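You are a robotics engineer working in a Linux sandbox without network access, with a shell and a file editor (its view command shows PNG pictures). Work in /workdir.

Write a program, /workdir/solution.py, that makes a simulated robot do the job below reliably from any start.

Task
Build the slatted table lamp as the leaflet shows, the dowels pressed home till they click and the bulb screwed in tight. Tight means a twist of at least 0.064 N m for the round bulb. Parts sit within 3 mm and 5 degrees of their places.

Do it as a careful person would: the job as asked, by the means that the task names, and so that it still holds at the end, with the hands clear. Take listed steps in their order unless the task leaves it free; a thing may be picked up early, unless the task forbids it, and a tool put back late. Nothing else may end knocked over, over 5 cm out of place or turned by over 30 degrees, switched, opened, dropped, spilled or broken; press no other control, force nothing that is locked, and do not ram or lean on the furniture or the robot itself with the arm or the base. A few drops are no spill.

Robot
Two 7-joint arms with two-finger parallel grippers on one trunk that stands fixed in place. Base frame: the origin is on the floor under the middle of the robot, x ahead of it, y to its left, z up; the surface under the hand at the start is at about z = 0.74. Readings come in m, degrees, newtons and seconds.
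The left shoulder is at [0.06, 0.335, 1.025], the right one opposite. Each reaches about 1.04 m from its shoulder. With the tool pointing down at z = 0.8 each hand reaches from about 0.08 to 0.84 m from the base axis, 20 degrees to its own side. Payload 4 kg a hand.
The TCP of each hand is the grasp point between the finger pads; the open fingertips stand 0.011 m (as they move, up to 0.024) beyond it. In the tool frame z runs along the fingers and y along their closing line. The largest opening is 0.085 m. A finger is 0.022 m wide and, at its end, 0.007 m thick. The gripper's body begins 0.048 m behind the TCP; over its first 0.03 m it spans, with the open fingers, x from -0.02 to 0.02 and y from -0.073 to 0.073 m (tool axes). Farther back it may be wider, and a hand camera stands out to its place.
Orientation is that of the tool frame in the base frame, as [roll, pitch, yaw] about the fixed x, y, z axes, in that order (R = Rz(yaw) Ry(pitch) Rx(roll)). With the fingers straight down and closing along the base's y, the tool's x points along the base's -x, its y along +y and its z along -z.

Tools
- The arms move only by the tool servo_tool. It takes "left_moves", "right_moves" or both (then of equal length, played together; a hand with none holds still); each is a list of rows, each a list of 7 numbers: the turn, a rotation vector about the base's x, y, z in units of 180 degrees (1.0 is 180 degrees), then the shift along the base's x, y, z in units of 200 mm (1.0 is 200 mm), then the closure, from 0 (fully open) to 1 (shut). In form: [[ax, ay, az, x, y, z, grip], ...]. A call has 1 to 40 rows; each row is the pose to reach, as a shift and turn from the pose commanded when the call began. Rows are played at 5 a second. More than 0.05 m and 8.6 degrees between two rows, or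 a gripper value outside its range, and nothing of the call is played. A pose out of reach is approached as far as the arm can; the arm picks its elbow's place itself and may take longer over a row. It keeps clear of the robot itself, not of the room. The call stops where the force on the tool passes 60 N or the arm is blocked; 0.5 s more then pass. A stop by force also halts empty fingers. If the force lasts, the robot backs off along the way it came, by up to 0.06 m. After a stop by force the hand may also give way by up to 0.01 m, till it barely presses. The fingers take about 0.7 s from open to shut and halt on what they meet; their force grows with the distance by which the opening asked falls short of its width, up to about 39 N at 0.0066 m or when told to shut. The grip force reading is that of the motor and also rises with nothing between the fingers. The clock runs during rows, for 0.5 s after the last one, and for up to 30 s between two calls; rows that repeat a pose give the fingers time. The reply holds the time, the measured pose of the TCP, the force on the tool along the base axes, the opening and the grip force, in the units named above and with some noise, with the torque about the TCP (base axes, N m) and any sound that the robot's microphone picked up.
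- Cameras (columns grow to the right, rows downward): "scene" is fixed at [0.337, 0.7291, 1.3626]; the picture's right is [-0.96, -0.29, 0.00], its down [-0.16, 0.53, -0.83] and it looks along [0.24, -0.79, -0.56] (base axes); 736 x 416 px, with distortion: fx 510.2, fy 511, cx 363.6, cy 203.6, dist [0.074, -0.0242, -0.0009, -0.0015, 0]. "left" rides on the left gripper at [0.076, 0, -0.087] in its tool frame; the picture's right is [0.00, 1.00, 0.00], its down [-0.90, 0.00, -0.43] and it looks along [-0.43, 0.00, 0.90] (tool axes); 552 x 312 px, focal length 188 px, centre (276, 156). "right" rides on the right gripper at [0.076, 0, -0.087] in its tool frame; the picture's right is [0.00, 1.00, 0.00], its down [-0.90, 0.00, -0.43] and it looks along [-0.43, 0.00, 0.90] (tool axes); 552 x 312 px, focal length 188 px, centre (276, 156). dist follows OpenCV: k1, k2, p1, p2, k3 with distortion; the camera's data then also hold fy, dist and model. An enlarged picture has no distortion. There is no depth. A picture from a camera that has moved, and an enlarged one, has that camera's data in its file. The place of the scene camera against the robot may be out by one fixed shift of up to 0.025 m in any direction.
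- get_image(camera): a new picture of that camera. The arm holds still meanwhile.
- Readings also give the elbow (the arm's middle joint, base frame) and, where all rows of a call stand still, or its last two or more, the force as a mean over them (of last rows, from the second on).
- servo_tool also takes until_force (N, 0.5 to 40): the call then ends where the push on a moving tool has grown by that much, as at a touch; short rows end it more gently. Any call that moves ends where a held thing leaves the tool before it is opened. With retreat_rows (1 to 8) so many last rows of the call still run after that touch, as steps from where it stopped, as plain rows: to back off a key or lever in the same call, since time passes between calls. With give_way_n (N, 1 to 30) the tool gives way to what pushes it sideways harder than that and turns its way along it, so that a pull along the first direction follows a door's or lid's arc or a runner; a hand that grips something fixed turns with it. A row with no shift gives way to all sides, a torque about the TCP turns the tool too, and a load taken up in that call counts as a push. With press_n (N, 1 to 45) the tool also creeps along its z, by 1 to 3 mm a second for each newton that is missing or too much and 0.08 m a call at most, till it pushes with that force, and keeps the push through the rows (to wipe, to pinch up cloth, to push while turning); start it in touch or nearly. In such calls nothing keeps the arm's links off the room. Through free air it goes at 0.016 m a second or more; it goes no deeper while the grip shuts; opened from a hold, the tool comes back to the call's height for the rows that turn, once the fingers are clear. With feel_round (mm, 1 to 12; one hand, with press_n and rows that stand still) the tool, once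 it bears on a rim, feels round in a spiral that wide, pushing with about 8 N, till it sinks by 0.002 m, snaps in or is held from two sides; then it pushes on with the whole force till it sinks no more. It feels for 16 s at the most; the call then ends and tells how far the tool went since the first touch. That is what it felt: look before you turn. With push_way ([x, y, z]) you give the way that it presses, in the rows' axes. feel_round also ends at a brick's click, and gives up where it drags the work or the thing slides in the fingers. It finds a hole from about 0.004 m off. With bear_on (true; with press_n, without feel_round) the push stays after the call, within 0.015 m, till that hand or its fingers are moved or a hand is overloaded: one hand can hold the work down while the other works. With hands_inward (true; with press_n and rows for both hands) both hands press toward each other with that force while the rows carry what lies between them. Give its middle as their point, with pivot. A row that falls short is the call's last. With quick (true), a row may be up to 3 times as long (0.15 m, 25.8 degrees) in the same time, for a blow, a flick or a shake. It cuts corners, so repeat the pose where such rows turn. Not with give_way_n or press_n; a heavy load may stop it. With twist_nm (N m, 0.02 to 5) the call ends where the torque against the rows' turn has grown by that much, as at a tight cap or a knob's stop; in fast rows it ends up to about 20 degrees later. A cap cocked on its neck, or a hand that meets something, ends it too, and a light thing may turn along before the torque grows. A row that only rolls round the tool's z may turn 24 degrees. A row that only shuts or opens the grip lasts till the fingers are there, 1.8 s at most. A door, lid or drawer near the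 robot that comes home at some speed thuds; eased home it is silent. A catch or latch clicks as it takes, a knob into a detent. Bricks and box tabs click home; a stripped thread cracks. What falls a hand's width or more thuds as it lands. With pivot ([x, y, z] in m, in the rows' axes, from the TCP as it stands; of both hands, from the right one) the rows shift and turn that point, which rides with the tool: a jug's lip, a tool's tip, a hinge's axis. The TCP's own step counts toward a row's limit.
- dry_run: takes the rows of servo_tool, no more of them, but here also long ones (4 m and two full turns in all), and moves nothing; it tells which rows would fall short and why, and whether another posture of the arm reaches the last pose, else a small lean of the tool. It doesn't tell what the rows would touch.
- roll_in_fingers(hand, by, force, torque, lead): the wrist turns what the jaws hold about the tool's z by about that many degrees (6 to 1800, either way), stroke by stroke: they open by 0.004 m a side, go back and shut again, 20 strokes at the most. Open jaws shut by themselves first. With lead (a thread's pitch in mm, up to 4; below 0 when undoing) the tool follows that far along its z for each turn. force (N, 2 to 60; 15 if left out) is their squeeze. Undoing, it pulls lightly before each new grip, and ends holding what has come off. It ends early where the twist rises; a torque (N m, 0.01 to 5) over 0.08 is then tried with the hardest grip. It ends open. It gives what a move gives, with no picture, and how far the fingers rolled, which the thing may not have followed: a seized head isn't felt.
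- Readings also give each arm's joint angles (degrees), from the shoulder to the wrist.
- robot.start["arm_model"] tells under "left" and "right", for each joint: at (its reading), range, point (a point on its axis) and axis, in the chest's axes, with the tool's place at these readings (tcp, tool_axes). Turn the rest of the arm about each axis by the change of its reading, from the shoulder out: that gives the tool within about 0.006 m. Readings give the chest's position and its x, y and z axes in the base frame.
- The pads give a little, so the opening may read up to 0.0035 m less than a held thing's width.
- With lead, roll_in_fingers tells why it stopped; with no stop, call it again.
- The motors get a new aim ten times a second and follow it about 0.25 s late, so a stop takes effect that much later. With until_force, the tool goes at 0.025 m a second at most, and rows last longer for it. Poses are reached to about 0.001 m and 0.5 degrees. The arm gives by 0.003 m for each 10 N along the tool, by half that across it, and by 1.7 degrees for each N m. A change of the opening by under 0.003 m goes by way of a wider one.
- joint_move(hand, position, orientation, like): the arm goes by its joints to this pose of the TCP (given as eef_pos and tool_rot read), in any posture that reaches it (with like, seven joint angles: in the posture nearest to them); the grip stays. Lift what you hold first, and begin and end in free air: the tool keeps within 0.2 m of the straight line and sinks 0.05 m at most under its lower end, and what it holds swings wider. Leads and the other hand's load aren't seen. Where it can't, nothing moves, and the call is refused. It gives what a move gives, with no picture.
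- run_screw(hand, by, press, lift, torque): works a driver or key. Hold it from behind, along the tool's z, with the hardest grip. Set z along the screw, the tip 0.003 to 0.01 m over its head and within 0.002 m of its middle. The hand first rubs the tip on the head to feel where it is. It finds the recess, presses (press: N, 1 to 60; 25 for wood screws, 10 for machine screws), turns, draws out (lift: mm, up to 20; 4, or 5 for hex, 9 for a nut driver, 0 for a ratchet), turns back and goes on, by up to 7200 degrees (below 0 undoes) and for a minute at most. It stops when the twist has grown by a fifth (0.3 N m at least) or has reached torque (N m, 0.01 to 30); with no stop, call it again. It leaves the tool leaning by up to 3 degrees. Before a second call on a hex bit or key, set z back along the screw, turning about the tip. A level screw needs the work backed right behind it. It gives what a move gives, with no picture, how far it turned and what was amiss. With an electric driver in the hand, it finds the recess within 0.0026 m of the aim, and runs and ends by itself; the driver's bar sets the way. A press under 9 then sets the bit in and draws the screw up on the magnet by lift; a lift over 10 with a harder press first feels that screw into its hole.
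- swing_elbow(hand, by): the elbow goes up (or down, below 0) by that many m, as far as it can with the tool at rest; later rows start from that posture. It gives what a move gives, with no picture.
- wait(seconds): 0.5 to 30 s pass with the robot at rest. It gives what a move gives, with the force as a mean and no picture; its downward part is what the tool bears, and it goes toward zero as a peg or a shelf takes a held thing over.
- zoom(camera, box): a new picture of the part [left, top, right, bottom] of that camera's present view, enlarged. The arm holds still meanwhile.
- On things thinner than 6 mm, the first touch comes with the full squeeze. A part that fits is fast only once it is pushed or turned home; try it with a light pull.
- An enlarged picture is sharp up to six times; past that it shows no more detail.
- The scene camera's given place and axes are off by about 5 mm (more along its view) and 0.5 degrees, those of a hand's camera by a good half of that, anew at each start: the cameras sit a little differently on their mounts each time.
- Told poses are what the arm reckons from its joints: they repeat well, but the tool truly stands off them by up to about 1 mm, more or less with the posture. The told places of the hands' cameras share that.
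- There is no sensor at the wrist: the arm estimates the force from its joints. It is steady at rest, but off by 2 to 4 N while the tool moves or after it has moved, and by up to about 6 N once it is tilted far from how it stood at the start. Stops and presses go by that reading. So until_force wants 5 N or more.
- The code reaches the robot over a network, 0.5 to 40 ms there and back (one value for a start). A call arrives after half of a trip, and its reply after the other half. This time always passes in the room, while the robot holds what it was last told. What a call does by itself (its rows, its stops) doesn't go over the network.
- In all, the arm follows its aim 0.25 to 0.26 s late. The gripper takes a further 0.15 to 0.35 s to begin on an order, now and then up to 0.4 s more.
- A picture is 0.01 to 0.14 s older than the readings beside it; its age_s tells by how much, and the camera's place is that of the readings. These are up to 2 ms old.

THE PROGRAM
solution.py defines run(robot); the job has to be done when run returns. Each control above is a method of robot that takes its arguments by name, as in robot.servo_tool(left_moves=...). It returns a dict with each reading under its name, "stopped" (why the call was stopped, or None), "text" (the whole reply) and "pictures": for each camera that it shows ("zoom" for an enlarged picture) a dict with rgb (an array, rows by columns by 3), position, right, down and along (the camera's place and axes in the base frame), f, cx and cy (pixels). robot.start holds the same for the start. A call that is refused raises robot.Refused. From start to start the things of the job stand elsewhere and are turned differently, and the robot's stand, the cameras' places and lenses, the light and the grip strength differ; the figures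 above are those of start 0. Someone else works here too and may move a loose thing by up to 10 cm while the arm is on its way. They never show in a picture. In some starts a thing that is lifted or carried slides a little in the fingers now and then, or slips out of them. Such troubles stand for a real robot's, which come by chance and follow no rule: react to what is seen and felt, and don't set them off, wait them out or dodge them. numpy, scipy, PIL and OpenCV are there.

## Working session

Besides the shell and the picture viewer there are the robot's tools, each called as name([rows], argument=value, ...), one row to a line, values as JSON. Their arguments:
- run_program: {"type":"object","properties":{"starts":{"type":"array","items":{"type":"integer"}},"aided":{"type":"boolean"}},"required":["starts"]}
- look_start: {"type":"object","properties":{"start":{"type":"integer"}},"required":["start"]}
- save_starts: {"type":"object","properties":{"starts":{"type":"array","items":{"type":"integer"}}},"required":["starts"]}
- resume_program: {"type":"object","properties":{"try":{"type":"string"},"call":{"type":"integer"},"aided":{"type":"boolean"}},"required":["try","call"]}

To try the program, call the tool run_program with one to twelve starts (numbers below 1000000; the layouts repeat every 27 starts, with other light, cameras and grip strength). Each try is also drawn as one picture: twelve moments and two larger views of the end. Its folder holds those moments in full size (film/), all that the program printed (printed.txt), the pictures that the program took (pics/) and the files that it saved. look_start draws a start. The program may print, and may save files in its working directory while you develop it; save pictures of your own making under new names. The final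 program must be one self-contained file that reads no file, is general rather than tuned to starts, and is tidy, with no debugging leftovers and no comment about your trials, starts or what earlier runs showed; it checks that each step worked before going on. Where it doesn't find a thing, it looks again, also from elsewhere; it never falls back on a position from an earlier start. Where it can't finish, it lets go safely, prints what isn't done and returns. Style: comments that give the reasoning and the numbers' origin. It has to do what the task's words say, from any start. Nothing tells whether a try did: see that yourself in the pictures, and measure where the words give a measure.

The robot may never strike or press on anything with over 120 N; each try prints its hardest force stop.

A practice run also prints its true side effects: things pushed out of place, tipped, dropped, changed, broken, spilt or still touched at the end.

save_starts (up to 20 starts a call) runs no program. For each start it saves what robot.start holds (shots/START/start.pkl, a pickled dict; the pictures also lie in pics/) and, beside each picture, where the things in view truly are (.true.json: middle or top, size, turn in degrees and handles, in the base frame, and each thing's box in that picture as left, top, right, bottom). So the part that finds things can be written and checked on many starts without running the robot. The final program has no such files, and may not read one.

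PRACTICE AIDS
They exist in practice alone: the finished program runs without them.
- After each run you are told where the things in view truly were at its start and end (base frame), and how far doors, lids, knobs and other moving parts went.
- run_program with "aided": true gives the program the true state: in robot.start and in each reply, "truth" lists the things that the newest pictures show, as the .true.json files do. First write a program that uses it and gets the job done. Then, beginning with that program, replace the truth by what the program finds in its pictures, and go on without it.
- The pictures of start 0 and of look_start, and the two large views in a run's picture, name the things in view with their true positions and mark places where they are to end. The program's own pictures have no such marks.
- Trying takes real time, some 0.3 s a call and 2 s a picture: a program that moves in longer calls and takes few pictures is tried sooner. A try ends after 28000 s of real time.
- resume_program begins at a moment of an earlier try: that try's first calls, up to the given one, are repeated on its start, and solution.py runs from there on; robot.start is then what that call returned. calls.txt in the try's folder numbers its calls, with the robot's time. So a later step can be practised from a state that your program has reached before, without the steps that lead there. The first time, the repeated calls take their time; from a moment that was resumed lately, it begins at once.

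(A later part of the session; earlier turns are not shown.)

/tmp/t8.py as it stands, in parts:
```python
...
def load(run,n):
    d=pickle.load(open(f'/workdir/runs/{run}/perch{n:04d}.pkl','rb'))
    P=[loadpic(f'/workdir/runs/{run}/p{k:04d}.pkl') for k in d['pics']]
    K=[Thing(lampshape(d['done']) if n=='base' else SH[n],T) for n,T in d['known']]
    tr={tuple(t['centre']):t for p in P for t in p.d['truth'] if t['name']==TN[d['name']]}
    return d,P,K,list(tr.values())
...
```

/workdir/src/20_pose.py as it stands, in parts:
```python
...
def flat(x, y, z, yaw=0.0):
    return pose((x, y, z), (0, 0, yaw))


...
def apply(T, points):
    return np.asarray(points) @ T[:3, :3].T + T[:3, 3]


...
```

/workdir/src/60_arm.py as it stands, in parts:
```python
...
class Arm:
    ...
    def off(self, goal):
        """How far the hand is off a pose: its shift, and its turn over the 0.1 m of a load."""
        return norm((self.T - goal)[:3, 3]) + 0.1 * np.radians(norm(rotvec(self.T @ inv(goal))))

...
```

View /tmp/m.png

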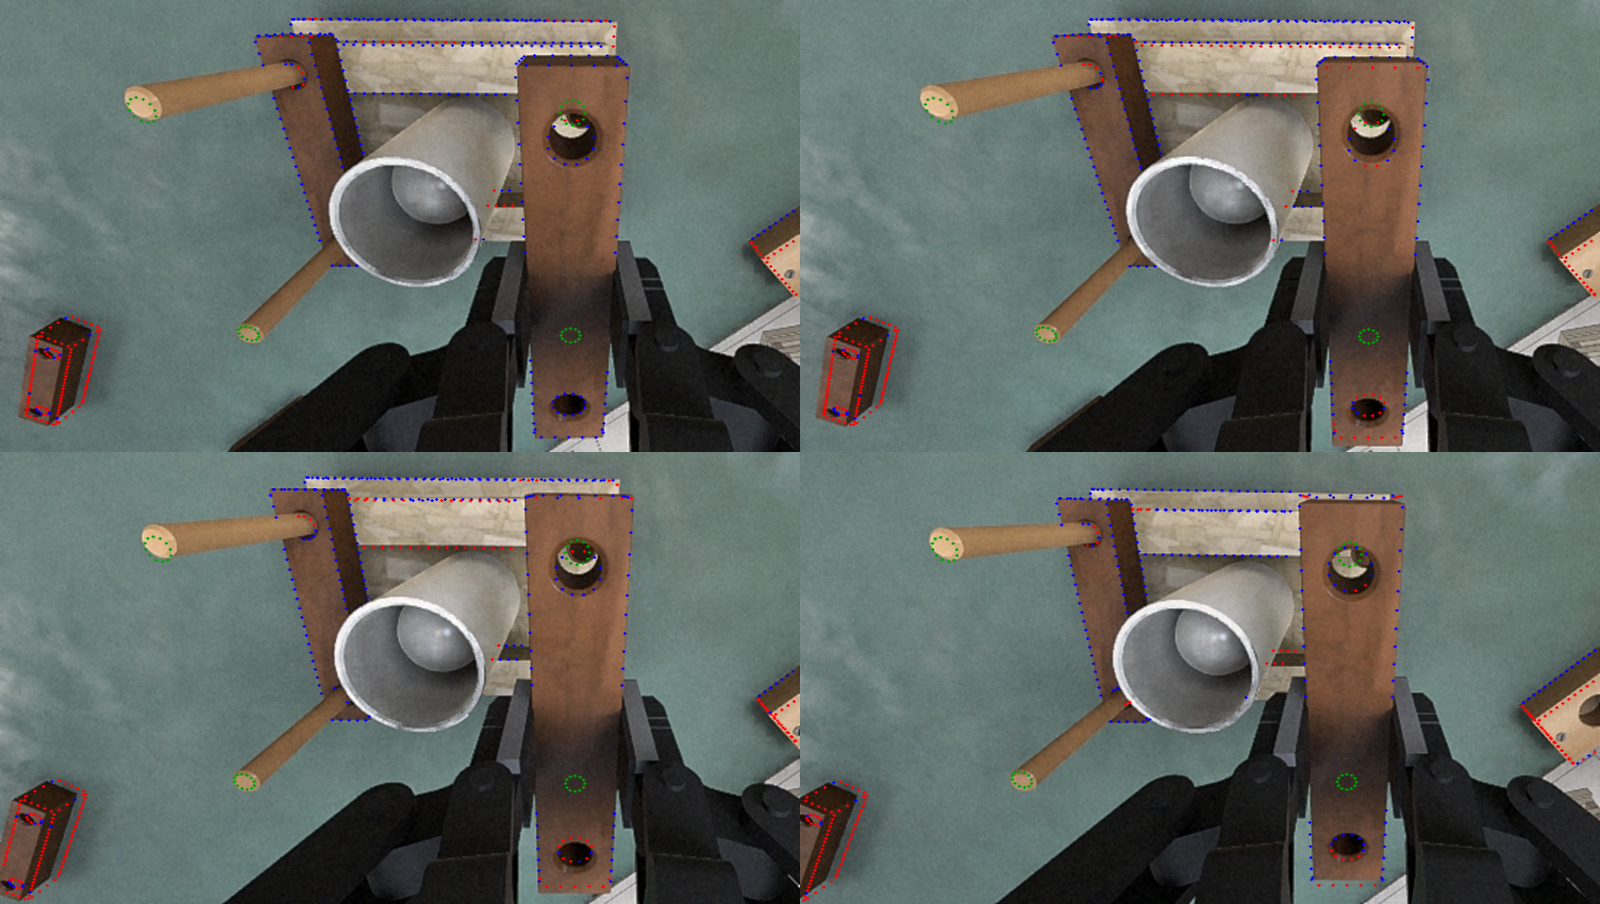

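```bash
cd /workdir && cat > /tmp/w.py <<'E'
exec(open('/workdir/dev/off.py').read())
last=None
for f in sorted(glob.glob(f'/workdir/runs/{sys.argv[1]}/p0*.pkl')):
    n=int(f[-8:-4])
    if not int(sys.argv[2])<=n<=int(sys.argv[3]): continue
    d=pickle.load(open(f,'rb')); T=d['truth']; b=[t for t in T if t['name']=='lamp base']
    if not b: continue
    L=flat(*b[0]['centre'][:2],0,b[0]['yaw']); o=[]
    for t in T:
        if t['name']=='beech dowel' and abs(t['centre'][2]-0.815)<0.002:
            q=apply(inv(L),t['centre'])*1000; o.append(f"({q[0]:.1f},{q[1]:.1f})t{t['tilt']}")
    s=f"{b[0]['centre']} {b[0]['yaw']} "+' '.join(sorted(o))
    if s!=last: print(n,d['done'],s)
    last=s
E
python3 /tmp/w.py 014_start86 70 520; python3 - <<'E'
import pickle
d=pickle.load(open('/workdir/runs/014_start86/p0469.pkl','rb'))
print([t for t in d['truth'] if t['name']=='beech dowel'][0])
E
```

```text
77 0 [0.541, -0.019, 0.768] 46.0 
101 0 [0.541, -0.019, 0.768] 46.0 (-65.9,-45.5)t0
152 1 [0.541, -0.019, 0.768] 46.0 (-65.7,45.0)t1 (-65.9,-45.5)t0
178 2 [0.541, -0.019, 0.768] 46.0 (-66.4,45.7)t1 (-66.6,-46.2)t0 (64.9,-47.1)t1
203 3 [0.541, -0.019, 0.768] 46.0 (-66.4,45.7)t1 (-66.6,-46.2)t0 (64.9,-47.1)t1 (65.8,44.1)t1
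226 4 [0.541, -0.02, 0.768] 46.0 (-65.9,-45.5)t0 (-66.4,45.7)t0 (65.7,-46.4)t1 (66.6,44.8)t1
237 4 [0.541, -0.02, 0.768] 46.0 (-65.7,46.4)t0 (-65.9,-45.5)t0 (65.7,-46.4)t0 (66.6,44.8)t1
387 6 [0.541, -0.02, 0.768] 46.0 (-65.1,-44.8)t1 (-65.7,46.4)t0 (66.6,44.8)t1 (67.1,-45.0)t1
409 7 [0.541, -0.02, 0.768] 46.0 (-65.1,-44.8)t1 (-65.7,45.0)t1 (66.6,44.8)t1 (67.1,-45.0)t1
426 7 [0.541, -0.02, 0.768] 46.0 (-65.1,-44.8)t1 (-65.7,45.0)t1 (66.6,46.2)t0 (67.1,-45.0)t1
447 8 [0.541, -0.02, 0.768] 46.0 (-65.0,45.7)t1 (-65.1,-44.8)t1 (66.6,46.2)t0 (67.1,-45.0)t1
455 8 [0.541, -0.02, 0.768] 46.0 (-64.9,47.1)t1 (-65.9,-45.5)t1 (66.6,46.2)t0 (67.1,-45.0)t1
475 9 [0.541, -0.02, 0.768] 46.0 (-64.9,47.1)t1 (-65.9,-45.5)t1 (65.9,45.5)t1 (67.1,-45.0)t1
481 9 [0.541, -0.02, 0.768] 46.0 (-64.9,47.1)t1 (-65.9,-45.5)t1 (65.9,45.5)t1 (67.8,-45.7)t1
487 9 [0.541, -0.02, 0.768] 46.0 (-64.9,47.1)t1 (-65.9,-45.5)t1 (65.9,45.5)t0 (67.8,-45.7)t1
493 9 [0.541, -0.02, 0.768] 46.0 (-64.9,47.1)t1 (-65.9,-45.5)t1 (67.3,45.5)t1 (67.8,-45.7)t1
499 9 [0.541, -0.02, 0.768] 46.0 (-64.9,47.1)t1 (-65.9,-45.5)t1 (67.1,-45.0)t1 (68.0,46.2)t1
507 9 [0.541, -0.02, 0.768] 46.0 (-64.9,47.1)t1 (-65.9,-45.5)t1 (67.8,-45.7)t1 (68.0,46.2)t1
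{'name': 'beech dowel', 'centre': [0.554, 0.06, 0.815], 'size': [0.01, 0.01, 0.13], 'yaw': 150.0, 'tilt': 0, 'foot_top_z': [0.75, 0.88]}
```

```bash
cd /workdir && cat > dev/att.py <<'E'
import glob,re,sys,collections
S=collections.defaultdict(list)
for f in sorted(sum([glob.glob(f'/workdir/runs/{r}_start*/log.txt') for r in sys.argv[1:]],[])):
    step=None; n=0; first=True; prev=''
    for l in open(f):
        m=re.search(r'===== STEP (\d+)',l)
        if m:
            if step is not None and n: S[step].append(n)
            step=int(m[1]); n=0
        if '> insert' in l: ins=True
        if re.search(r'> (release|recover|push_home)',l): ins=False
        if re.search(r'\. [lr]\d+u12 ',l) and ins and 'u12' not in prev: n+=1
        if re.search(r'\. [lr]\d+',l): prev=l
    if n: S[step].append(n)
for s in sorted(S): print(s,len(S[s]),sorted(collections.Counter(S[s]).items()))
E
python3 dev/att.py 011 012 013 014
```

```text
0 45 [(1, 43), (4, 2)]
1 41 [(1, 34), (2, 3), (4, 3), (5, 1)]
2 36 [(1, 35), (2, 1)]
3 30 [(1, 28), (4, 2)]
4 29 [(1, 25), (6, 1), (13, 1), (30, 1), (73, 1)]
5 26 [(1, 26)]
6 27 [(1, 27)]
7 27 [(1, 23), (2, 3), (3, 1)]
8 22 [(1, 20), (2, 1), (3, 1)]
9 20 [(1, 13), (3, 3), (4, 1), (5, 1), (60, 1), (120, 1)]
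10 17 [(1, 15), (2, 1), (3, 1)]
11 17 [(1, 15), (2, 1), (3, 1)]
12 15 [(1, 14), (2, 1)]
13 13 [(1, 13)]
14 11 [(1, 11)]
```

```bash
cd /workdir && wc -l src/*.py dev/* && cat dev/build.sh dev/hooks.py dev/ed.py dev/lg.sh
```

```text
    18 src/10_head.py
    67 src/20_pose.py
   186 src/30_shapes.py
   204 src/40_vision.py
   275 src/50_detect.py
   219 src/60_arm.py
   119 src/70_plan.py
   655 src/80_job.py
    15 dev/att.py
     2 dev/build.sh
     5 dev/ed.py
   229 dev/hooks.py
     3 dev/lg.sh
    61 dev/lib0.py
    14 dev/mont.py
    76 dev/off.py
     2 dev/pr.sh
    17 dev/stat.py
    25 dev/util.py
  2192 total
#!/bin/bash
cd /workdir; cat src/*.py > solution.py; [ "$1" = dev ] && cat dev/hooks.py >> solution.py; python3 -m py_compile solution.py; wc -l solution.py


# ======================================================= DEV HOOKS (not part of the final file)
import time as _time, traceback as _tb, sys as _sys, pickle as _pk
_LOG = open('log.txt', 'w', buffering=1)
_S = dict(n=0, t=0.0, truth=None, depth=0, pic=0, job=None)
_TN = {'base': 'lamp base', 'bulb': 'round bulb', 'frame': 'lamp frame', 'dowel': 'beech dowel'}
np.set_printoptions(precision=1, suppress=True, linewidth=200)


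def _log(*a):
    print(f"{_S['n']:4d} {_S['t']:6.1f} " + ' ' * _S['depth'], *a, file=_LOG)


class _Robot:
    def __init__(s, r):
        s.r, s.start, s.Refused = r, r.start, r.Refused

    def __getattr__(s, tool):
        def f(**k):
            job = _S['job']
            if tool == 'servo_tool' and job and job.arm.load and _S.get('drop') is not None and 'until_force' not in k:
                key = job.arm.name + '_moves'
                if _S['drop'] < len(k[key]):
                    rows = [r[:6] + [1 - min(1, (job.arm.width + 0.012) / WIDE) if i >= _S['drop'] else r[6]] for i, r in enumerate(k[key][:_S['drop'] + 5])]
                    _S['drop'] = None
                    s.r.servo_tool(**{key: rows})
                    _log('INJECTED DROP', job.arm.load.name)
                    _S['n'] += 2
                    s.r.wait(seconds=1.5)
                    k = {key: [[0, 0, 0, 0, 0, 0, 1]] * 3}
                else:
                    _S['drop'] -= len(k[key])
            rep = getattr(s.r, tool)(**k)
            _S['n'] += 1
            _S['t'] = rep.get('t', _S['t'])
            if rep.get('truth') and rep.get('pictures'):
                _S['truth'] = rep['truth']
            if rep.get('pictures'):
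                _S['pic'] += 1
            heard = [l for l in rep['text'].splitlines() if l.startswith('heard')]
            if tool in ('servo_tool', 'roll_in_fingers', 'joint_move'):
                h = k.get('hand') or ('left' if 'left_moves' in k else 'right')
                rows = len(k.get(h + '_moves', []))
                _log(f". {h[0]}{rows}{'u%g' % k['until_force'] if 'until_force' in k else ''}", np.array(rep[h + '_eef_pos']) * 1000,
                     np.array(rep[h + '_tool_rot']).round(), 'F', np.array(rep[h + '_contact_force']), 'w%.1f' % (1000 * rep[h + '_grip_width']),
                     'j1 %.0f j2 %.0f j7 %.0f' % tuple(rep[h + '_joint angles'][i] for i in (0, 1, 6)), ('STOP ' + (str(rep['stopped'])[11:17] if 'changed' in rep['stopped'] else rep['stopped'][:150])) if rep['stopped'] else '', *heard)
                if tool != 'servo_tool' or (rep['stopped'] and 'changed' not in str(rep['stopped'])):
                    _log('TEXT', [l for l in rep['text'].splitlines() if not l.startswith(('left_', 'right_', 'chest', 't:'))])
            elif heard:
                _log(*heard)
            return rep
        return f


def _err(thing):
    if not _S['truth']:
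        return ''
    ts = [t for t in _S['truth'] if t['name'] == _TN.get(thing.name, thing.name)]
    if not ts:
        return 'no truth'
    mid = apply(thing.T, (0, 0, 0.028)) if thing.name == 'base' else thing.middle
    t = min(ts, key=lambda t: norm(t['centre'] - mid))
    tilt = np.degrees(np.arccos(min(1, abs(thing.T[2, 2]))))
    return f"err {(mid - t['centre']) * 1000}" + ('' if thing.shape in ROUND else f" yaw {wrap(heading(thing.T[:3, 0]) - t['yaw'], 180):.1f}") + f" tilt {tilt:.1f}/{t['tilt']}"


def _draw(p, things, others, name):
    k = 1100 / p.size[0]
    im = cv2.resize(np.uint8(p.rgb), None, fx=k, fy=k, interpolation=cv2.INTER_CUBIC)
    for t in things:
        tr = Trace(t, p, others)
        if len(tr.lines):
            tr.match(np.eye(4), 0.8)
            for q, f in zip(tr.pixels, tr.found):
                cv2.circle(im, np.int32(((q + 0.5) * k - 0.5) * 16), 22, (0, 0, 255) if f else (255, 0, 0), -1, cv2.LINE_AA, 4)
    cv2.imwrite(name, im[..., ::-1], [cv2.IMWRITE_JPEG_QUALITY, 80])


_fit0 = fit


def fit(thing, pictures, others, motion):
    r = _fit0(thing, pictures, others, motion)
    who = _sys._getframe(1).f_code.co_name
    who = _sys._getframe(2).f_code.co_name if who == '<listcomp>' else who
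    if who not in ('judge', 'calibrate'):
        new = Thing(thing.shape, r[0])
        _log(f"FIT {who} {thing.name} share {r[1]:.2f} n {r[2]} moved {(new.middle - thing.middle) * 1000} {rotvec(r[0] @ inv(thing.T))}", _err(new))
        p = pictures[0]
        keep = p.in_front
        p.in_front = [t for t in keep if t is not thing]
        if 0: _draw(p, [new], [o for o in others if o is not thing], f"f{_S['n']:04d}_{who}_{thing.name.split()[0]}.jpg")
        p.in_front = keep
    return r


_cal0 = calibrate


def calibrate(arm, pictures, thing):
    r = _cal0(arm, pictures, thing)
    _log(f'CAL {arm.name} share {r:.2f}', arm.mount[:3, 3] * 1000, rotvec(arm.mount).round(2).tolist(), _err(thing))
    return r


_disc0 = discover


def discover(shapes, pictures, known, clutter):
    t0 = _time.process_time()
    r = _disc0(shapes, pictures, known, clutter)
    _log(f'DISC {len(shapes)} wanted {len(pictures)} pics {_time.process_time() - t0:.1f}s:', *[f'{t.name}{(t.middle * 1000).round().astype(int)}' for t in r])
    return r


def _desc(a):
    if isinstance(a, Plan):
        p, q = a.thing.T @ a.grasp.hand, a.goal @ inv(a.grasp.held)
        return f"{a.arm.name} {a.thing.name} at {a.thing.middle * 1000} grip {a.grasp.hand[:3, 3] * 1000} lean {norm(tool_lean(p)):.0f}/{norm(tool_lean(q)):.0f} yaw {tool_yaw(p):.0f}/{tool_yaw(q):.0f} spare {a.spare * 1000:.0f}"
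    if isinstance(a, Thing):
        return f'{a.name}{(a.middle * 1000).round()}'
    if isinstance(a, Step):
        return f'{a.shape.name}'
    if isinstance(a, np.ndarray) and a.shape == (4, 4):
        return f'{a[:3, 3] * 1000}y{heading(a[:3, 0]):.0f}'
    if isinstance(a, (float, np.floating)):
        return f'{a:.4f}'
    return str(a) if isinstance(a, (str, bool, int, np.bool_, type(None))) else '_'


def _wrap(cls, name):
    f0 = getattr(cls, name, None)
    if f0 is None:
        return

    def f(self, *a, **k):
        _log('>', name, *map(_desc, a))
        _S['depth'] += 1
        t0 = _time.process_time()
        try:
            r = f0(self, *a, **k)
        except Exception as e:
            if not hasattr(e, 'told'):
                e.told = 1
                _log('!!', type(e).__name__, e)
            raise
        finally:
            _S['depth'] -= 1
        if r is not None:
            _log('<', name, _desc(r), f'cpu {_time.process_time() - t0:.1f}')
        return r
    setattr(cls, name, f)


for _n in 'survey seek_strays lose pick put_down relocate free recover choose_site bring insert press inspect screw_in push_home release shove'.split():
    _wrap(Job, _n)
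_DROP = 0.3
_pick0, _perch0 = Job.pick, find_perched


def _pick(self, plan):
    _S['drop'] = None
    _pick0(self, plan)
    rng = _S.setdefault('rng', np.random.default_rng(int(self.arms[0].first.rgb.sum()) % 99991))
    key = (self.done, self.site is None)
    if key not in _S.setdefault('dropped', set()) and rng.random() < _DROP * (0.3 if plan.thing.name == 'base' else 1):
        _S['drop'] = int(rng.integers(3, 20))
    _S['dropped'].add(key)


def find_perched(shape, spot, pictures, known, clutter):
    t0 = _time.process_time()
    r = _perch0(shape, spot, pictures, known, clutter)
    _pk.dump(dict(name=shape.name, spot=spot, pics=[p.n for p in pictures], known=[(t.name, t.T) for t in known], clutter=clutter, done=_S['job'].done), open(f"perch{_S['n']:04d}.pkl", 'wb'))
    _log(f'PERCH {shape.name} {_time.process_time() - t0:.1f}s', *((r.middle * 1000, _err(r)) if r else ('none',)))
    return r


Job.pick = _pick
_photo0, _play0, _init0 = Arm.photo, Arm.play, Job.__init__


def _init(self, robot):
    _init0(self, robot)
    _S['job'] = self


def _photo(self, points=None):
    p, j = _photo0(self, points), _S['job']
    p.n = _S['n']
    _pk.dump(dict(png=cv2.imencode('.png', np.uint8(p.rgb))[1], told=p.told, f=p.f, centre=p.centre, arm=self.name, T=self.T, opening=self.opening, mount=self.mount,
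                  load=self.load and (self.load.name, self.load.T), width=self.width, things=[(t.name, t.T) for t in j.others()], done=j.done, truth=_S['truth'],
                  missing=[s.name for s in j.missing], who=_sys._getframe(1).f_code.co_name), open(f"p{_S['n']:04d}.pkl", 'wb'))
    return p


def _play(self, poses, **k):
    r = _play0(self, poses, **k)
    if not r and self.off(poses[-1]) > 0.0025:
        _log('   off', (self.T - poses[-1])[:3, 3] * 1000, rotvec(self.T @ inv(poses[-1])))
    return r


Arm.photo, Arm.play, Job.__init__ = _photo, _play, _init
_adv0 = Job.advance


def _adv(self):
    if _S.get('done') != self.done:
        _S['done'] = self.done
        _log(f'===== STEP {self.done} {STEPS[self.done].shape.name}')
        _pk.dump(dict(things=[(t.name, t.T) for t in self.things], clutter=self.clutter, missing=[s.name for s in self.missing], done=self.done,
                      mounts=[a.mount for a in self.arms], n=_S['n'], arm=self.arm.name, closure=[a.closure for a in self.arms]), open(f'state{self.done}.pkl', 'wb'))
    return _adv0(self)


Job.advance = _adv
_run0 = run


def run(robot):
    t0 = _time.time()
    try:
        _run0(_Robot(robot))
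    except Exception:
        _log(_tb.format_exc())
        print(_tb.format_exc()[-600:])
    print(f"calls {_S['n']} pics {_S['pic']} t {_S['t']:.0f} real {_time.time() - t0:.0f} cpu {_time.process_time():.0f}")
def sub(f,a,b):
    s=open(f).read(); assert s.count(a)==1,(f,a,s.count(a)); open(f,'w').write(s.replace(a,b))
def span(f,a,b,new):
    s=open(f).read(); assert s.count(a)==1,(f,a,s.count(a)); i=s.index(a); j=s.index(b,i+1) if b else len(s); open(f,'w').write(s[:i]+new+s[j:])
HD,PO,S,V,D,A,P,J=['/workdir/src/'+n+'.py' for n in '10_head 20_pose 30_shapes 40_vision 50_detect 60_arm 70_plan 80_job'.split()]; H='/workdir/dev/hooks.py'
#!/bin/bash
# log without the plain moves:  lg.sh RUNDIR [from] [to] [width]
awk -v a=${2:-0} -v b=${3:-99999} '$1+0>=a && $1+0<=b' $1/log.txt | grep -v '^ *[0-9]* *[0-9.]* *\. [lr][0-9]* .* j7 [-0-9]* *$' | sed -e 's/  */ /g' -e 's/\[ /[/g' -e 's/ \]/]/g' | cut -c1-${4:-170}
```

```bash
cd /workdir && cat src/80_job.py
```

```text
# ---------------------------------------------------------------- the job

# The leaflet's steps: the part, its place on the base, and the height over the table (mm) at
# which its underside first meets the lamp: the base's top, the socket, the bulb, the dowels.
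Step = namedtuple('Step', 'shape place entry')
STEPS = [Step(DOWEL, flat(x * MM, y * MM, 10 * MM), 26) for x, y in HOLES]
STEPS += [Step(BULB, flat(0, 0, 35 * MM), 56), Step(TUBE, flat(0, 0, 26 * MM), 107)]
for level in (26, 70):
    STEPS += [Step(LONG, flat(0, y * MM, level * MM), 140) for y in (-45, 45)]
    STEPS += [Step(SHORT, flat(x * MM, 0, (level + 22) * MM, 90), 140) for x in (-65, 65)]
STEPS += [Step(FRAME, flat(0, 0, 114 * MM), 140)]

# From 0.37 m up, a picture shows a strip of the table 0.34 m deep and about 0.6 m wide well.
STATIONS = [(0.45, 0.33), (0.78, 0.33), (0.78, 0.02), (0.45, 0.02),
            (0.45, -0.17), (0.78, -0.17), (0.78, -0.48), (0.45, -0.48)]
# The fingers come down this much wider than a part; the second is for tight places.
SPARES = (14 * MM, 8 * MM)
# Where a part doesn't enter, it is tried again beside the measured place (mm).
NUDGES = [(0, 0), (0, 0), (1.5, 0), (-1.5, 0), (0, 1.5), (0, -1.5)]
# Where a thing really is, over 0.65 of its lines lie on edges, and elsewhere under 0.5.
SURE = 0.58
# Where to press on each part, in mm from its middle; the first that leaves the hand room.
PUSHES = {'dowel': (0,), 'tube shade': (26,), 'long slat': (36, 22), 'short slat': (22, 12, 0), 'frame': (68,)}
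THREAD = 9 * MM     # the bulb sinks by this as it is screwed in: 2.5 turns of a 3.6 mm thread
TRIES = 20


class Unfinished(Exception):
    """The job can't be taken further."""


class Scene:
    """What is where on the table, kept up to date with the hand cameras."""

    def __init__(self, robot):
        readings = dict(robot.start)
        self.arms = [Arm(robot, readings, name) for name in ('left', 'right')]
        self.arm = self.arms[0]                         # the one at work; the other is parked
        self.things, self.clutter = [], np.zeros((0, 3))
        self.missing = [BASE, RACK] + [step.shape for step in STEPS]
        self.last_seen = {}                             # where to look first for what is lost
        self.facing = X                                 # the way that the base's x points, roughly

    def use(self, arm):
        if arm is not self.arm:
            self.arm.park()
            self.arm = arm
        return arm

    def others(self, *these):
        return [t for t in self.things if t not in these and all(t is not arm.load for arm in self.arms)]

    def known(self, name):
        return [thing for thing in self.things if thing.name == name]

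    def lose(self, thing):
        self.things.remove(thing)
        self.missing.append(thing.shape)
        self.last_seen[thing.shape] = thing.middle
        if thing.name == 'base':
            self.facing = thing.T[:3, 0]

    def adopt(self, pictures, clutter):
        for thing in discover(self.missing, pictures, self.others(), clutter):
            # The base looks the same turned half round, which a push won't have done to it.
            if thing.name == 'base' and thing.T[:3, 0] @ self.facing < 0:
                thing.T = thing.T @ turned('z', 180)
            self.things.append(thing)
            self.missing.remove(thing.shape)

    def view(self, spot, height=0.37, yaw=0.0, arm=None):
        self.use(arm or self.arms[int(spot[1] < -0.08)]).look_at(spot, height, yaw)
        return self.arm.photo()

    def tour(self, stations, again=False):
        """Pictures from the stations; from other places and sides if they are taken again."""
        if again:
            return [self.view((x - 0.03, y + 0.06), 0.33, 45 * np.sign(-y - 0.02)) for x, y in stations]
        return [self.view(station) for station in stations]

    def survey(self):
        """Look over the whole table, and calibrate each camera on the way."""
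        pictures = []
        for arm in self.arms:
            arm.park()
        for arm, stations in zip(self.arms, (STATIONS[:4], STATIONS[4:])):
            self.use(arm).fingers(WIDE)
            pictures += self.tour(stations)
            self.calibrate(arm, pictures)
        self.adopt(pictures, self.clutter)
        if self.missing:
            pictures = self.tour(STATIONS[::-1], again=True)
            self.adopt(pictures, self.clutter)
        self.clutter = map_clutter(pictures, self.things)
        return True

    def calibrate(self, arm, pictures):
        """Views of the base from opposite sides show the camera's shift, from two heights its tilt."""
        further = (self.view(spot, height, 0, arm) for height in (0.4, 0.32)
                   for spot in product((0.45, 0.7), (-0.12, 0.12)))
        # The camera may sit so far out along its view that the base seems of another size.
        for picture, depth in ((p, d) for p in chain(pictures[::-1], further) for d in (0, 7, -7)):
            arm.mount = pose(depth * MM * UP)
            for base in discover([BASE], [picture], [], self.clutter):
                easy, views = arm.easy_yaw(tool_pose(base.middle, 0)), []
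                for twist, height in ((0, 0.42), (105, 0.28), (0, 0.28), (-105, 0.28)):
                    arm.look_at(base.middle, height, easy + twist)
                    views.append(arm.photo(base.corners))
                if calibrate(arm, views, base) > 0.75:
                    return
        raise Unfinished('the base was not found')

    def refresh(self, pictures):
        """Check the last of some wide pictures against what is known; tells if anything moved."""
        moved = [t for t in self.others() if t.shape is not RACK and emptiness(t, pictures[-1]) > 0.25]
        for thing in moved:
            self.lose(thing)
        if self.missing:
            self.adopt(pictures, self.clutter)
        return bool(moved)

    def seek_strays(self):
        """Look for each newly lost thing where it was last seen: from above, then from aslant.

        A part that seems to lie within 8 mm of another may in truth lean on it.
        """
        while self.last_seen:
            (shape, spot), before, pictures = self.last_seen.popitem(), self.others(), []
            arm = self.arms[int(spot[1] < -0.08)]
            # A picture is wide but not deep, so the camera moves along its width.
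            for dx, dy in ((0, 0), (0, 0.15), (0, -0.15), (-0.14, 0), (0.14, 0)) * (shape in self.missing):
                aim = np.clip(spot[0] + dx, 0.42, 0.85), spot[1] + dy
                pictures.append(self.view(aim, 0.38, -90 * arm.side * (dx != 0), arm))
                self.refresh(pictures)
                found = [thing for thing in self.known(shape.name) if thing not in before][:1]
                if found and (found[0].name == 'base' or gap(found[0], self.others(*found)) > 8 * MM):
                    break
            else:
                if pictures and shape.name != 'base':
                    self.seek_perched(shape, spot, pictures, found)

    def seek_perched(self, shape, spot, pictures, doubtful):
        """Look for a part on top of others, which it may have shifted as it fell."""
        for thing in self.others(*doubtful):
            if thing.name != 'base' and norm((thing.middle - spot)[:2]) < 0.25:
                found = fit(thing, pictures, self.others(thing), sliding(thing))
                if found.share > 0.7 and found.count > 100:
                    thing.T = found.T
        thing = find_perched(shape, spot, pictures, self.others(*doubtful), self.clutter)
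        if thing and not doubtful:
            self.things.append(thing)
            self.missing.remove(shape)
        elif thing and perched(thing):
            doubtful[0].T = thing.T

    def find(self, name):
        """The known things of a name; if there is none, the whole table is searched."""
        if not self.known(name):
            self.seek_strays()
        for again in (False, True):
            if not self.known(name):
                pictures = self.tour(STATIONS, again)
                self.adopt(pictures, self.clutter)
        if not self.known(name):
            self.adopt(pictures, self.clutter[:0])      # it may have been taken for clutter
        if not self.known(name):
            raise Unfinished(f'no {name} was found')
        return self.known(name)

    @property
    def lamp(self):
        return self.find('base')[0]

    def measure(self, thing):
        """Fit a thing on the table anew to a close picture, or lose it."""
        picture = self.arm.photo(thing.corners)
        guesses = [thing]
        if thing.shape in (LONG, SHORT) and abs(thing.T[2, 0]) < 0.5:
            rest = POSTURES[thing.name][int(upright(thing))][0]
            guesses.append(Thing(thing.shape, flat(*thing.middle[:2], TABLE, heading(thing.T[:3, 0])) @ rest))
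        fits = [fit(guess, [picture], self.others(thing), sliding(guess)) for guess in guesses]
        before = thing.corners
        thing.T, share, count = first_best(fits, 0.05)
        if (share < SURE or count < 20 or emptiness(thing, picture) > 0.14
                or part_of_longer(thing, [picture], self.others(thing), share + 0.05)):
            self.lose(thing)
            raise Trouble(f'the {thing.name} is not where it was')
        if norm(thing.corners - before, axis=1).max() > 6 * MM:
            raise Trouble(f'the {thing.name} lies otherwise than planned for')

    def measure_load(self, picture, askew=0.5):
        """Fit the held part to a picture; tells whether it is seen there.

        Mostly it sits as it was gripped. Else its weight or a push has made it slide up or down
        between the pads and swing about them; the base also turns about its round socket.
        askew says how many mm it may be out of square with the pads.
        """
        arm, held = self.arm, picture.in_front[1]
        pads = tool_pose(apply(arm.T, UP * (fingertip(arm.width) - PAD)), tool_yaw(arm.T))
        found = first_best([fit(held, [picture], self.others(), freedoms(
            pads, held.shape.radius, x=1, y=1, z=slide, X=roll, Y=slide, Z=10 if held.shape is BASE else 0.3))
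            for slide, roll in ((0.3, 0.5), (8, 0.5), (30, 0.5), (4, 0.5 if held.shape is BASE else askew))], 0.1)
        if found.share > SURE:
            held.T = arm.load.T = found.T
            arm.grasp = inv(arm.T) @ found.T
        return found.share > SURE

    def measure_lamp(self, picture, *new):
        """Fit the lamp to a picture; tells whether it is still there, and loses it if not.

        Many of its edges have the same wood on both sides, so fewer of them show. Shifted along
        its length it would still match many, but the table would then show through it.
        """
        lamp = self.lamp
        lamp.T, share, count = fit(lamp, [picture], [*self.others(), *new], sliding(lamp))
        if share < 0.5 or count < 40 or emptiness(lamp, picture) > 0.04:
            self.lose(lamp)
        return lamp in self.things


class Job(Scene):
    """The handling of the parts, step by step."""

    def __init__(self, robot):
        super().__init__(robot)
        self.done = 0               # how many of the STEPS
        self.fast = False           # whether the present step's part is known to be home
        self.site = None            # where the base is to stand, while it is being moved there
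        self.origin = None          # where the load was picked up

    def plan(self, thing, goals, **limits):
        """A plan with room to spare, else a tight one, else one that doubts the clutter."""
        for spare, clutter in ((SPARES[0], self.clutter), (SPARES[1], self.clutter), (SPARES[1], self.clutter[:0])):
            found = plan(self.arms, thing, goals, self.others(thing), clutter, spare, **limits)
            if found:
                return found
        return None

    def pick(self, plan):
        """Look at the part from above and again from close by, then take it and lift it."""
        arm, thing, grasp = self.use(plan.arm), plan.thing, plan.grasp
        arm.travel(backed(thing.T @ grasp.hand, 0.1))
        if self.refresh([arm.photo()]):
            raise Trouble('something has been moved')
        arm.fingers(grasp.width + plan.spare)
        for distance in (0.05, 0.0):
            self.measure(thing)
            hand = backed(thing.T @ grasp.hand, distance)
            if not arm.feel(hand) and arm.off(hand) > 4 * MM:
                raise Trouble(f'the hand met something on its way to the {thing.name}')
            arm.settle(hand)
        arm.fingers(0)
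        if abs(arm.opening - grasp.width) > 4 * MM:
            arm.fingers(grasp.width + plan.spare)
            raise Trouble(f'the fingers missed the {thing.name}')
        self.origin = thing.T
        arm.load, arm.grasp, arm.width = thing, grasp.held, arm.opening
        arm.glide(raised(arm.T, 0.03))

    def release(self):
        self.arm.let_go()
        self.arm.glide(backed(self.arm.T, 0.05))

    def put_down(self, goal):
        """Set the load down on the table (or back in the rack) by feel."""
        arm, thing = self.arm, self.arm.load
        arm.travel(goal @ inv(arm.grasp))
        self.refresh([arm.photo()])
        self.measure_load(arm.photo(thing.corners), askew=20)
        if not room_for(Thing(thing.shape, goal), self.others(), self.clutter[:0]):
            raise Trouble(f'the place for the {thing.name} is taken')
        if arm.feel(raised(goal, 0.03) @ inv(arm.grasp)):
            arm.settle(raised(goal, 0.03) @ inv(arm.grasp))
            arm.feel(raised(goal, -1.5 * MM) @ inv(arm.grasp), step=2.5 * MM)
        if (thing.T - goal)[2, 3] > 5 * MM:
            raise Trouble(f'the {thing.name} did not come down to the table')
        self.release()
        thing.T = goal

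    def free_spots(self, thing):
        """Six places within easy reach where a thing can be gripped again from any side."""
        spots = np.array(list(product(np.arange(0.38, 0.67, 0.02), np.arange(-0.5, 0.41, 0.02))))
        planned = [Thing(BASE, self.site)] if self.site is not None else []
        taken = np.vstack([self.clutter] + [other.skin for other in self.others(thing) + planned])
        room = cKDTree(taken[:, :2]).query(spots)[0] - thing.shape.radius
        cost = (norm(spots - thing.middle[:2], axis=1) + norm(spots - (0.45, 0), axis=1)
                + 30 * np.maximum(0.05 - room, 0))
        chosen = []
        for i in cost.argsort():
            if (room[i] > 0.02 or not chosen) and all(norm(spots[i] - spot) > 0.05 for spot in chosen):
                chosen.append(spots[i])
        return chosen[:6]

    def relocate(self, thing):
        """Bring a part to a free spot, and nearer to its posture in the lamp; tells if it could.

        A hand can lean by 45 degrees to either side, so one move can tip a part up. A slat on
        its side is stood on its end, to be gripped by its other two faces next.
        """
        spots, shape = self.free_spots(thing), thing.shape
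< truncated lines 301-347 >
...rm.fingers(0)
                self.measure(thing)
                hand = thing.T @ inv(before) @ hand
                if not (arm.feel(hand) and arm.feel(push @ hand, force=2 * TOUCH)):
                    raise Trouble(f'the {thing.name} could not be pushed')
                thing.T = pose(way) @ thing.T
                self.lose(thing)
                arm.glide(backed(pose(-6 * MM * along) @ arm.T, 0.05))
                return True
        return False

    def free(self, thing):
        """Get a part out of an awkward place: lift it, else lift a neighbour away, else push it."""
        neighbours = sorted((other for other in self.others(thing) if other.name not in ('base', 'rack')
                             and gap(thing, [other]) < 0.025), key=lambda other: gap(thing, [other]))
        if not (any(map(self.relocate, [thing, *neighbours])) or (not perched(thing) and self.shove(thing))):
            raise Unfinished(f'there is no way to grip the {thing.name}')

    def tidy(self):
        """Find what was lost. If a part lies on others, lay it on the table and tell so.

        A dowel is centred by the pads however it lies, so it is taken straight from there.
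        """
        self.seek_strays()
        strays = [thing for thing in self.others() if perched(thing) and thing.shape is not DOWEL]
        if strays:
            self.free(strays[0])
        return bool(strays)

    def recover(self):
        """After trouble: put back what is held, or note that it fell, and lift the hand clear."""
        for arm in self.arms:
            thing = arm.load
            if thing and not arm.slipped:
                with suppress(Trouble):
                    self.use(arm)
                    self.put_down(self.origin)
            if arm.load and not arm.slipped:
                with suppress(Trouble):
                    arm.feel(raised(arm.T, TABLE - thing.corners[:, 2].min()))
            if arm.load:
                arm.let_go()
                self.lose(thing)
        with suppress(Trouble):
            self.arm.glide(backed(self.arm.T, 0.02))
            self.arm.glide(self.arm.lifted(self.arm.T, SAFE))
            if self.arm.wound_up:
                self.arm.park()

    def persist(self, action):
        """Repeat an action till it tells that it is done."""
        for _ in range(TRIES):
            try:
                if action():
                    return
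            except Trouble as trouble:
                print(f'Trying again: {trouble}.')
                self.recover()
        raise Unfinished('a step kept failing')

    # Step 1: the base

    def crowd(self, site):
        """The things that would lie too near a lamp on this site to be gripped beside it.

        The hand is 69 mm wide to each side at the lamp's height, and the lamp's side stands
        11 mm within its base; the bulb and the shade are gripped early, and higher up.
        """
        def distance(points):
            return norm(np.maximum(np.abs(apply(inv(site), points)[:, :2]) - (0.088, 0.068), 0), axis=1).min()

        return [t for t in self.others(self.lamp) if distance(t.skin) < (0.025 if t.shape in ROUND else 0.045)]

    def choose_site(self):
        """The place for the base that takes the fewest moves, among those that both arms reach.

        With the fingers straight down over the dowels a hand reaches 0.70 m from its shoulder,
        and the lamp's farthest grip lies 0.08 m from its middle.
        """
        def cost(site):
            reach = max(norm(site[:2, 3] - arm.shoulder[:2]) for arm in self.arms)
            crowd = self.crowd(site) if reach < 0.615 else None
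            if crowd is None or any(thing.shape in (RACK, DOWEL) for thing in crowd):
                return np.inf
            way = norm((site - now)[:2, 3]) + abs(wrap(heading(site[:3, 0]) - heading(now[:3, 0]), 180)) / 900
            return len(crowd) + 1.2 * (site is not now) + way + reach

        now = self.lamp.T
        return min([now] + [flat(x, y, TABLE, yaw) for x, y, yaw in product(
            np.arange(0.4, 0.59, 0.02), np.arange(-0.1, 0.11, 0.02), range(0, 180, 15))], key=cost)

    def place_base(self):
        """One move towards a base that stands free on its site; tells whether it does."""
        if self.tidy():
            return False
        base = self.lamp
        if self.site is None:
            self.site = self.choose_site()
        crowd = self.crowd(self.site)
        if crowd:
            self.free(crowd[0])
        elif norm((base.T - self.site)[:2, 3]) > 0.01 or abs(base.T[:3, 0] @ self.site[:3, 1]) > 0.1:
            found = self.plan(base, [self.site, self.site @ turned('z', 180)], lean=25)
            if not found:
                raise Unfinished('there is no way to grip the base')
            self.pick(found)
            self.put_down(found.goal)
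        else:
            self.site = None
        return self.site is None

    # The other steps

    def bring(self, step):
        """Take a part to its place if one can go there straight, else move one to where it can."""
        if self.tidy():
            return None
        lamp = self.lamp
        seat = raised(step.place, THREAD if step.shape is BULB else 0)
        goals = [lamp.T @ seat @ turned('z', yaw) for yaw in range(0, 360, 15 if step.shape in ROUND else 180)]
        # Slats slide down the dowels by themselves; from under 60 mm they do so without a knock.
        limits = dict(rise=step.entry * MM - seat[2, 3] + 0.02, drop=0.0 if step.shape in ROUND else 0.06)
        parts = sorted(self.find(step.shape.name), key=lambda part: (not perched(part), norm(part.middle - lamp.middle)))
        # Leaning far, the hand comes close to the lamp; that is kept for a dowel that lies.
        for part, lean in product(parts, (22, 58) if step.shape is DOWEL else (22,)):
            found = self.plan(part, goals, lean=lean, **limits)
            if found:
                seat = inv(lamp.T) @ found.goal
                self.pick(found)
                return self.insert(step, seat, limits['drop'])
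        return self.free(parts[0])

    def sight(self):
        """Measure the load and the lamp in one picture, so that the camera's errors cancel."""
        lamp = self.lamp
        picture = self.arm.photo(np.vstack([lamp.corners, self.arm.load.corners]))
        if not self.measure_load(picture):
            raise Trouble(f'the {self.arm.load.name} is not seen in the hand as it was gripped')
        return self.measure_lamp(picture)

    def insert(self, step, seat, most_drop):
        """Lower the load onto its seat, a pose in the lamp's frame, and let go of it there."""
        arm, part = self.arm, self.arm.load
        entry = step.entry * MM - step.place[2, 3] - (THREAD if step.shape is BULB else 0)

        def hand(rise, nudge=(0, 0)):
            return pose((*np.multiply(nudge, MM), rise)) @ self.lamp.T @ seat @ inv(arm.grasp)

        for nudge in NUDGES:
            # Over its hole, a dowel's tip is taken for the hole's rim; so it is seen 15 mm aside.
            above = hand(entry + 0.02)
            aside = above[:2, 1] * np.sign(above[:2, 1] @ (self.lamp.T - above)[:2, 3]) * 15 * (step.shape is DOWEL)
            if self.use(arm).off(above) > 0.035:
                arm.travel(hand(entry + 0.02, aside))
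                if not self.sight():
                    continue
            if not (arm.feel(hand(entry + 8 * MM, aside)) and self.sight()):
                arm.glide(raised(arm.T, 0.02))
                continue
            drop = least_drop(hand(0), arm.width, self.others(), most_drop + 5 * MM)
            if drop is None:
                raise Trouble(f'the {part.name} has slid too far in the fingers')
            arm.settle(hand(entry + 5 * MM, nudge))
            # 5 mm down, a part is past the chamfers, so it is in its hole or over its dowels.
            arm.heard = ''
            arm.feel(hand(max(entry - 9 * MM, drop), nudge), force=2 * TOUCH, step=2 * MM)
            if (arm.T - hand(entry))[2, 3] < -5 * MM:
                down = raised(arm.T, (hand(drop) - arm.T)[2, 3])
                if step.shape is not DOWEL:
                    arm.feel(raised(down, -1 * MM), force=2 * TOUCH, step=3 * MM)
                    break
                if self.press(down) or (arm.T - down)[2, 3] < 5 * MM:
                    break
            arm.glide(raised(arm.T, (hand(entry + 8 * MM) - arm.T)[2, 3]))
        else:
            raise Trouble(f'the {part.name} does not enter')
        self.release()
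        self.lose(part)

    def press(self, seated):
        """Press a dowel till it clicks, at 10 to 12 N; the arm gives 3 mm for each 10 N."""
        self.arm.feel(raised(seated, -8 * MM), force=20, step=2 * MM)
        self.fast = 'snap' in self.arm.heard or 'click' in self.arm.heard
        return self.fast

    def inspect(self, step):
        """How far a step's part stands above its place, or None if it isn't on the lamp.

        A slat is seen along its length, where the shade doesn't hide it, from either end.
        """
        lamp, arm = self.lamp, self.arm
        part = Thing(step.shape, lamp.T @ step.place)
        yaw, easy = tool_yaw(arm.T), arm.easy_yaw(tool_pose(part.middle, 0))
        yaw += wrap(heading(part.T[:3, 0]) - yaw, 180) * (step.shape not in ROUND)
        for twist in np.clip(wrap(yaw - easy + np.array([0, 180])), -135, 135):
            part.T = lamp.T @ step.place
            arm.travel(tool_pose((*part.middle[:2], SAFE + 0.04), easy + twist))
            picture = arm.photo(np.vstack([lamp.corners, part.corners]))
            whole = Thing(lamp.shape.plus(step.shape, step.place), lamp.T)
            found = fit(whole, [picture], self.others(lamp), sliding(whole, 6))
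            if found.share > SURE:
                lamp.T = found.T
            # The parts have about 1 mm of play. A dowel's height is told by its click instead;
            # the others may have stuck anywhere on their way down from the entry.
            guesses = [(0, 0.1)] + [(rise, 16) for rise in range(16, step.entry + 12 - round(step.place[2, 3] / MM), 30)
                                    if step.shape is not DOWEL]
            fits = []
            for rise, reach in guesses:
                part.T = raised(lamp.T @ step.place, rise * MM)
                fits.append(fit(part, [picture], self.others(), freedoms(
                    part.T, part.shape.radius, x=1.5, y=1.5, z=reach, X=1.5, Y=1.5, Z=1.5)))
            found = first_best(fits, 0.15)
            if found.share > SURE and found.count > 15:
                return (found.T - lamp.T @ step.place)[2, 3]
        if not self.measure_lamp(picture):
            raise Trouble('the lamp has been moved')
        return None

    def screw_in(self, proud):
        """Turn the bulb till the twist reaches 0.1 N m, well over the 0.064 N m asked for."""
        arm = self.arm
        globe = self.lamp.T[:3, 3] + UP * (0.087 + proud)
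        hand = tool_pose(globe + 5 * MM * UP, arm.easy_yaw(tool_pose(globe, 0)))
        arm.travel(backed(hand, 0.06))
        arm.fingers(0.04 + SPARES[0])
        if not self.measure_lamp(arm.photo(self.lamp.corners), Thing(BULB, pose(globe - 0.052 * UP))):
            raise Trouble('the lamp has been moved')
        hand[:2, 3] = self.lamp.T[:2, 3]
        if not arm.feel(hand):
            raise Trouble('the hand met something on its way to the bulb')
        arm.settle(hand)
        arm.fingers(0)
        if arm.opening < 0.03:          # from above, the empty socket looks like the 40 mm globe
            arm.glide(backed(arm.T, 0.05))
            return self.bring(STEPS[self.done])
        reply = arm.call('roll_in_fingers', hand=arm.name, by=1200, force=15, torque=0.1, lead=3.6)
        self.fast = 'rose to the torque' in reply['text']
        arm.fingers(0.04 + SPARES[0])
        arm.glide(backed(arm.T, 0.05))

    def push_home(self, step, proud):
        """Press on a part with the shut fingertips: on both its ends, as it may be stuck askew."""
        arm, part = self.arm, Thing(step.shape, self.lamp.T @ step.place)
        top, heights = part.corners[:, 2].max(), []
        outward = np.cross(UP, self.lamp.T[:3, :3] @ unit(step.place[:3, 3] * (1, 1, 0)))
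        for side in (1,) if step.shape is DOWEL else (1, -1):
            options = []
            for x, turn, lean in product(PUSHES[part.name], range(0, 360, 90), (0, 12, 24)):
                spot = (*apply(part.T, side * x * MM * X)[:2], top)
                options.append(backed(tool_pose(spot, heading(part.T[:3, 0]) + turn, lean * outward), fingertip(0)))
            hand = next((T for T in options if arm.strain(T, 0.1, 30) < np.inf
                         and gap(hand_at(T, 0), self.others()) > 1.5 * MM), None)
            if hand is None:
                continue
            arm.travel(raised(hand, proud + 0.02))
            arm.fingers(0)
            arm.heard = ''
            arm.feel(raised(hand, proud + 5 * MM))
            if step.shape is DOWEL:
                self.press(hand)
            else:
                arm.feel(raised(hand, -4 * MM), force=2 * TOUCH, step=2 * MM)
            heights.append((arm.T - hand)[2, 3])
            arm.glide(raised(arm.T, 0.02))
        if step.shape is not DOWEL:
            self.fast = max(heights, default=np.inf) < 2.5 * MM

    def advance(self):
        """One move towards the next step's part in its place; tells whether it is there."""
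        step = STEPS[self.done]
        if any(norm((spot - self.lamp.middle)[:2]) > 0.12 for spot in list(self.last_seen.values())):
            self.seek_strays()
        proud = self.inspect(step) if step.shape in self.missing else None
        if proud is None:
            # The frame's height, found by touch, is the check on the whole stack under it.
            self.fast = step.shape in (TUBE, LONG, SHORT)
            self.bring(step)
        elif self.fast and proud < 4 * MM:
            self.missing.remove(step.shape)
            self.last_seen.pop(step.shape, None)
            self.lamp.shape = self.lamp.shape.plus(step.shape, step.place)
            self.done += 1
            return True
        elif step.shape is BULB:
            self.screw_in(proud)
        else:
            self.push_home(step, proud)
        return False

    def build(self):
        self.persist(self.survey)
        self.persist(self.place_base)
        while self.done < len(STEPS):
            self.persist(self.advance)


def run(robot):
    job = Job(robot)
    try:
        job.build()
        print('The lamp is built.')
    except (Unfinished, Trouble, robot.Refused) as reason:
        left = ', '.join(step.shape.name for step in STEPS[job.done:])
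        print(f'Stopped, because {reason}. Not fitted: {left}.')
        with suppress(Unfinished, Trouble, robot.Refused):
            job.recover()
    for arm in job.arms:
        with suppress(Trouble, robot.Refused):
            arm.park()
```

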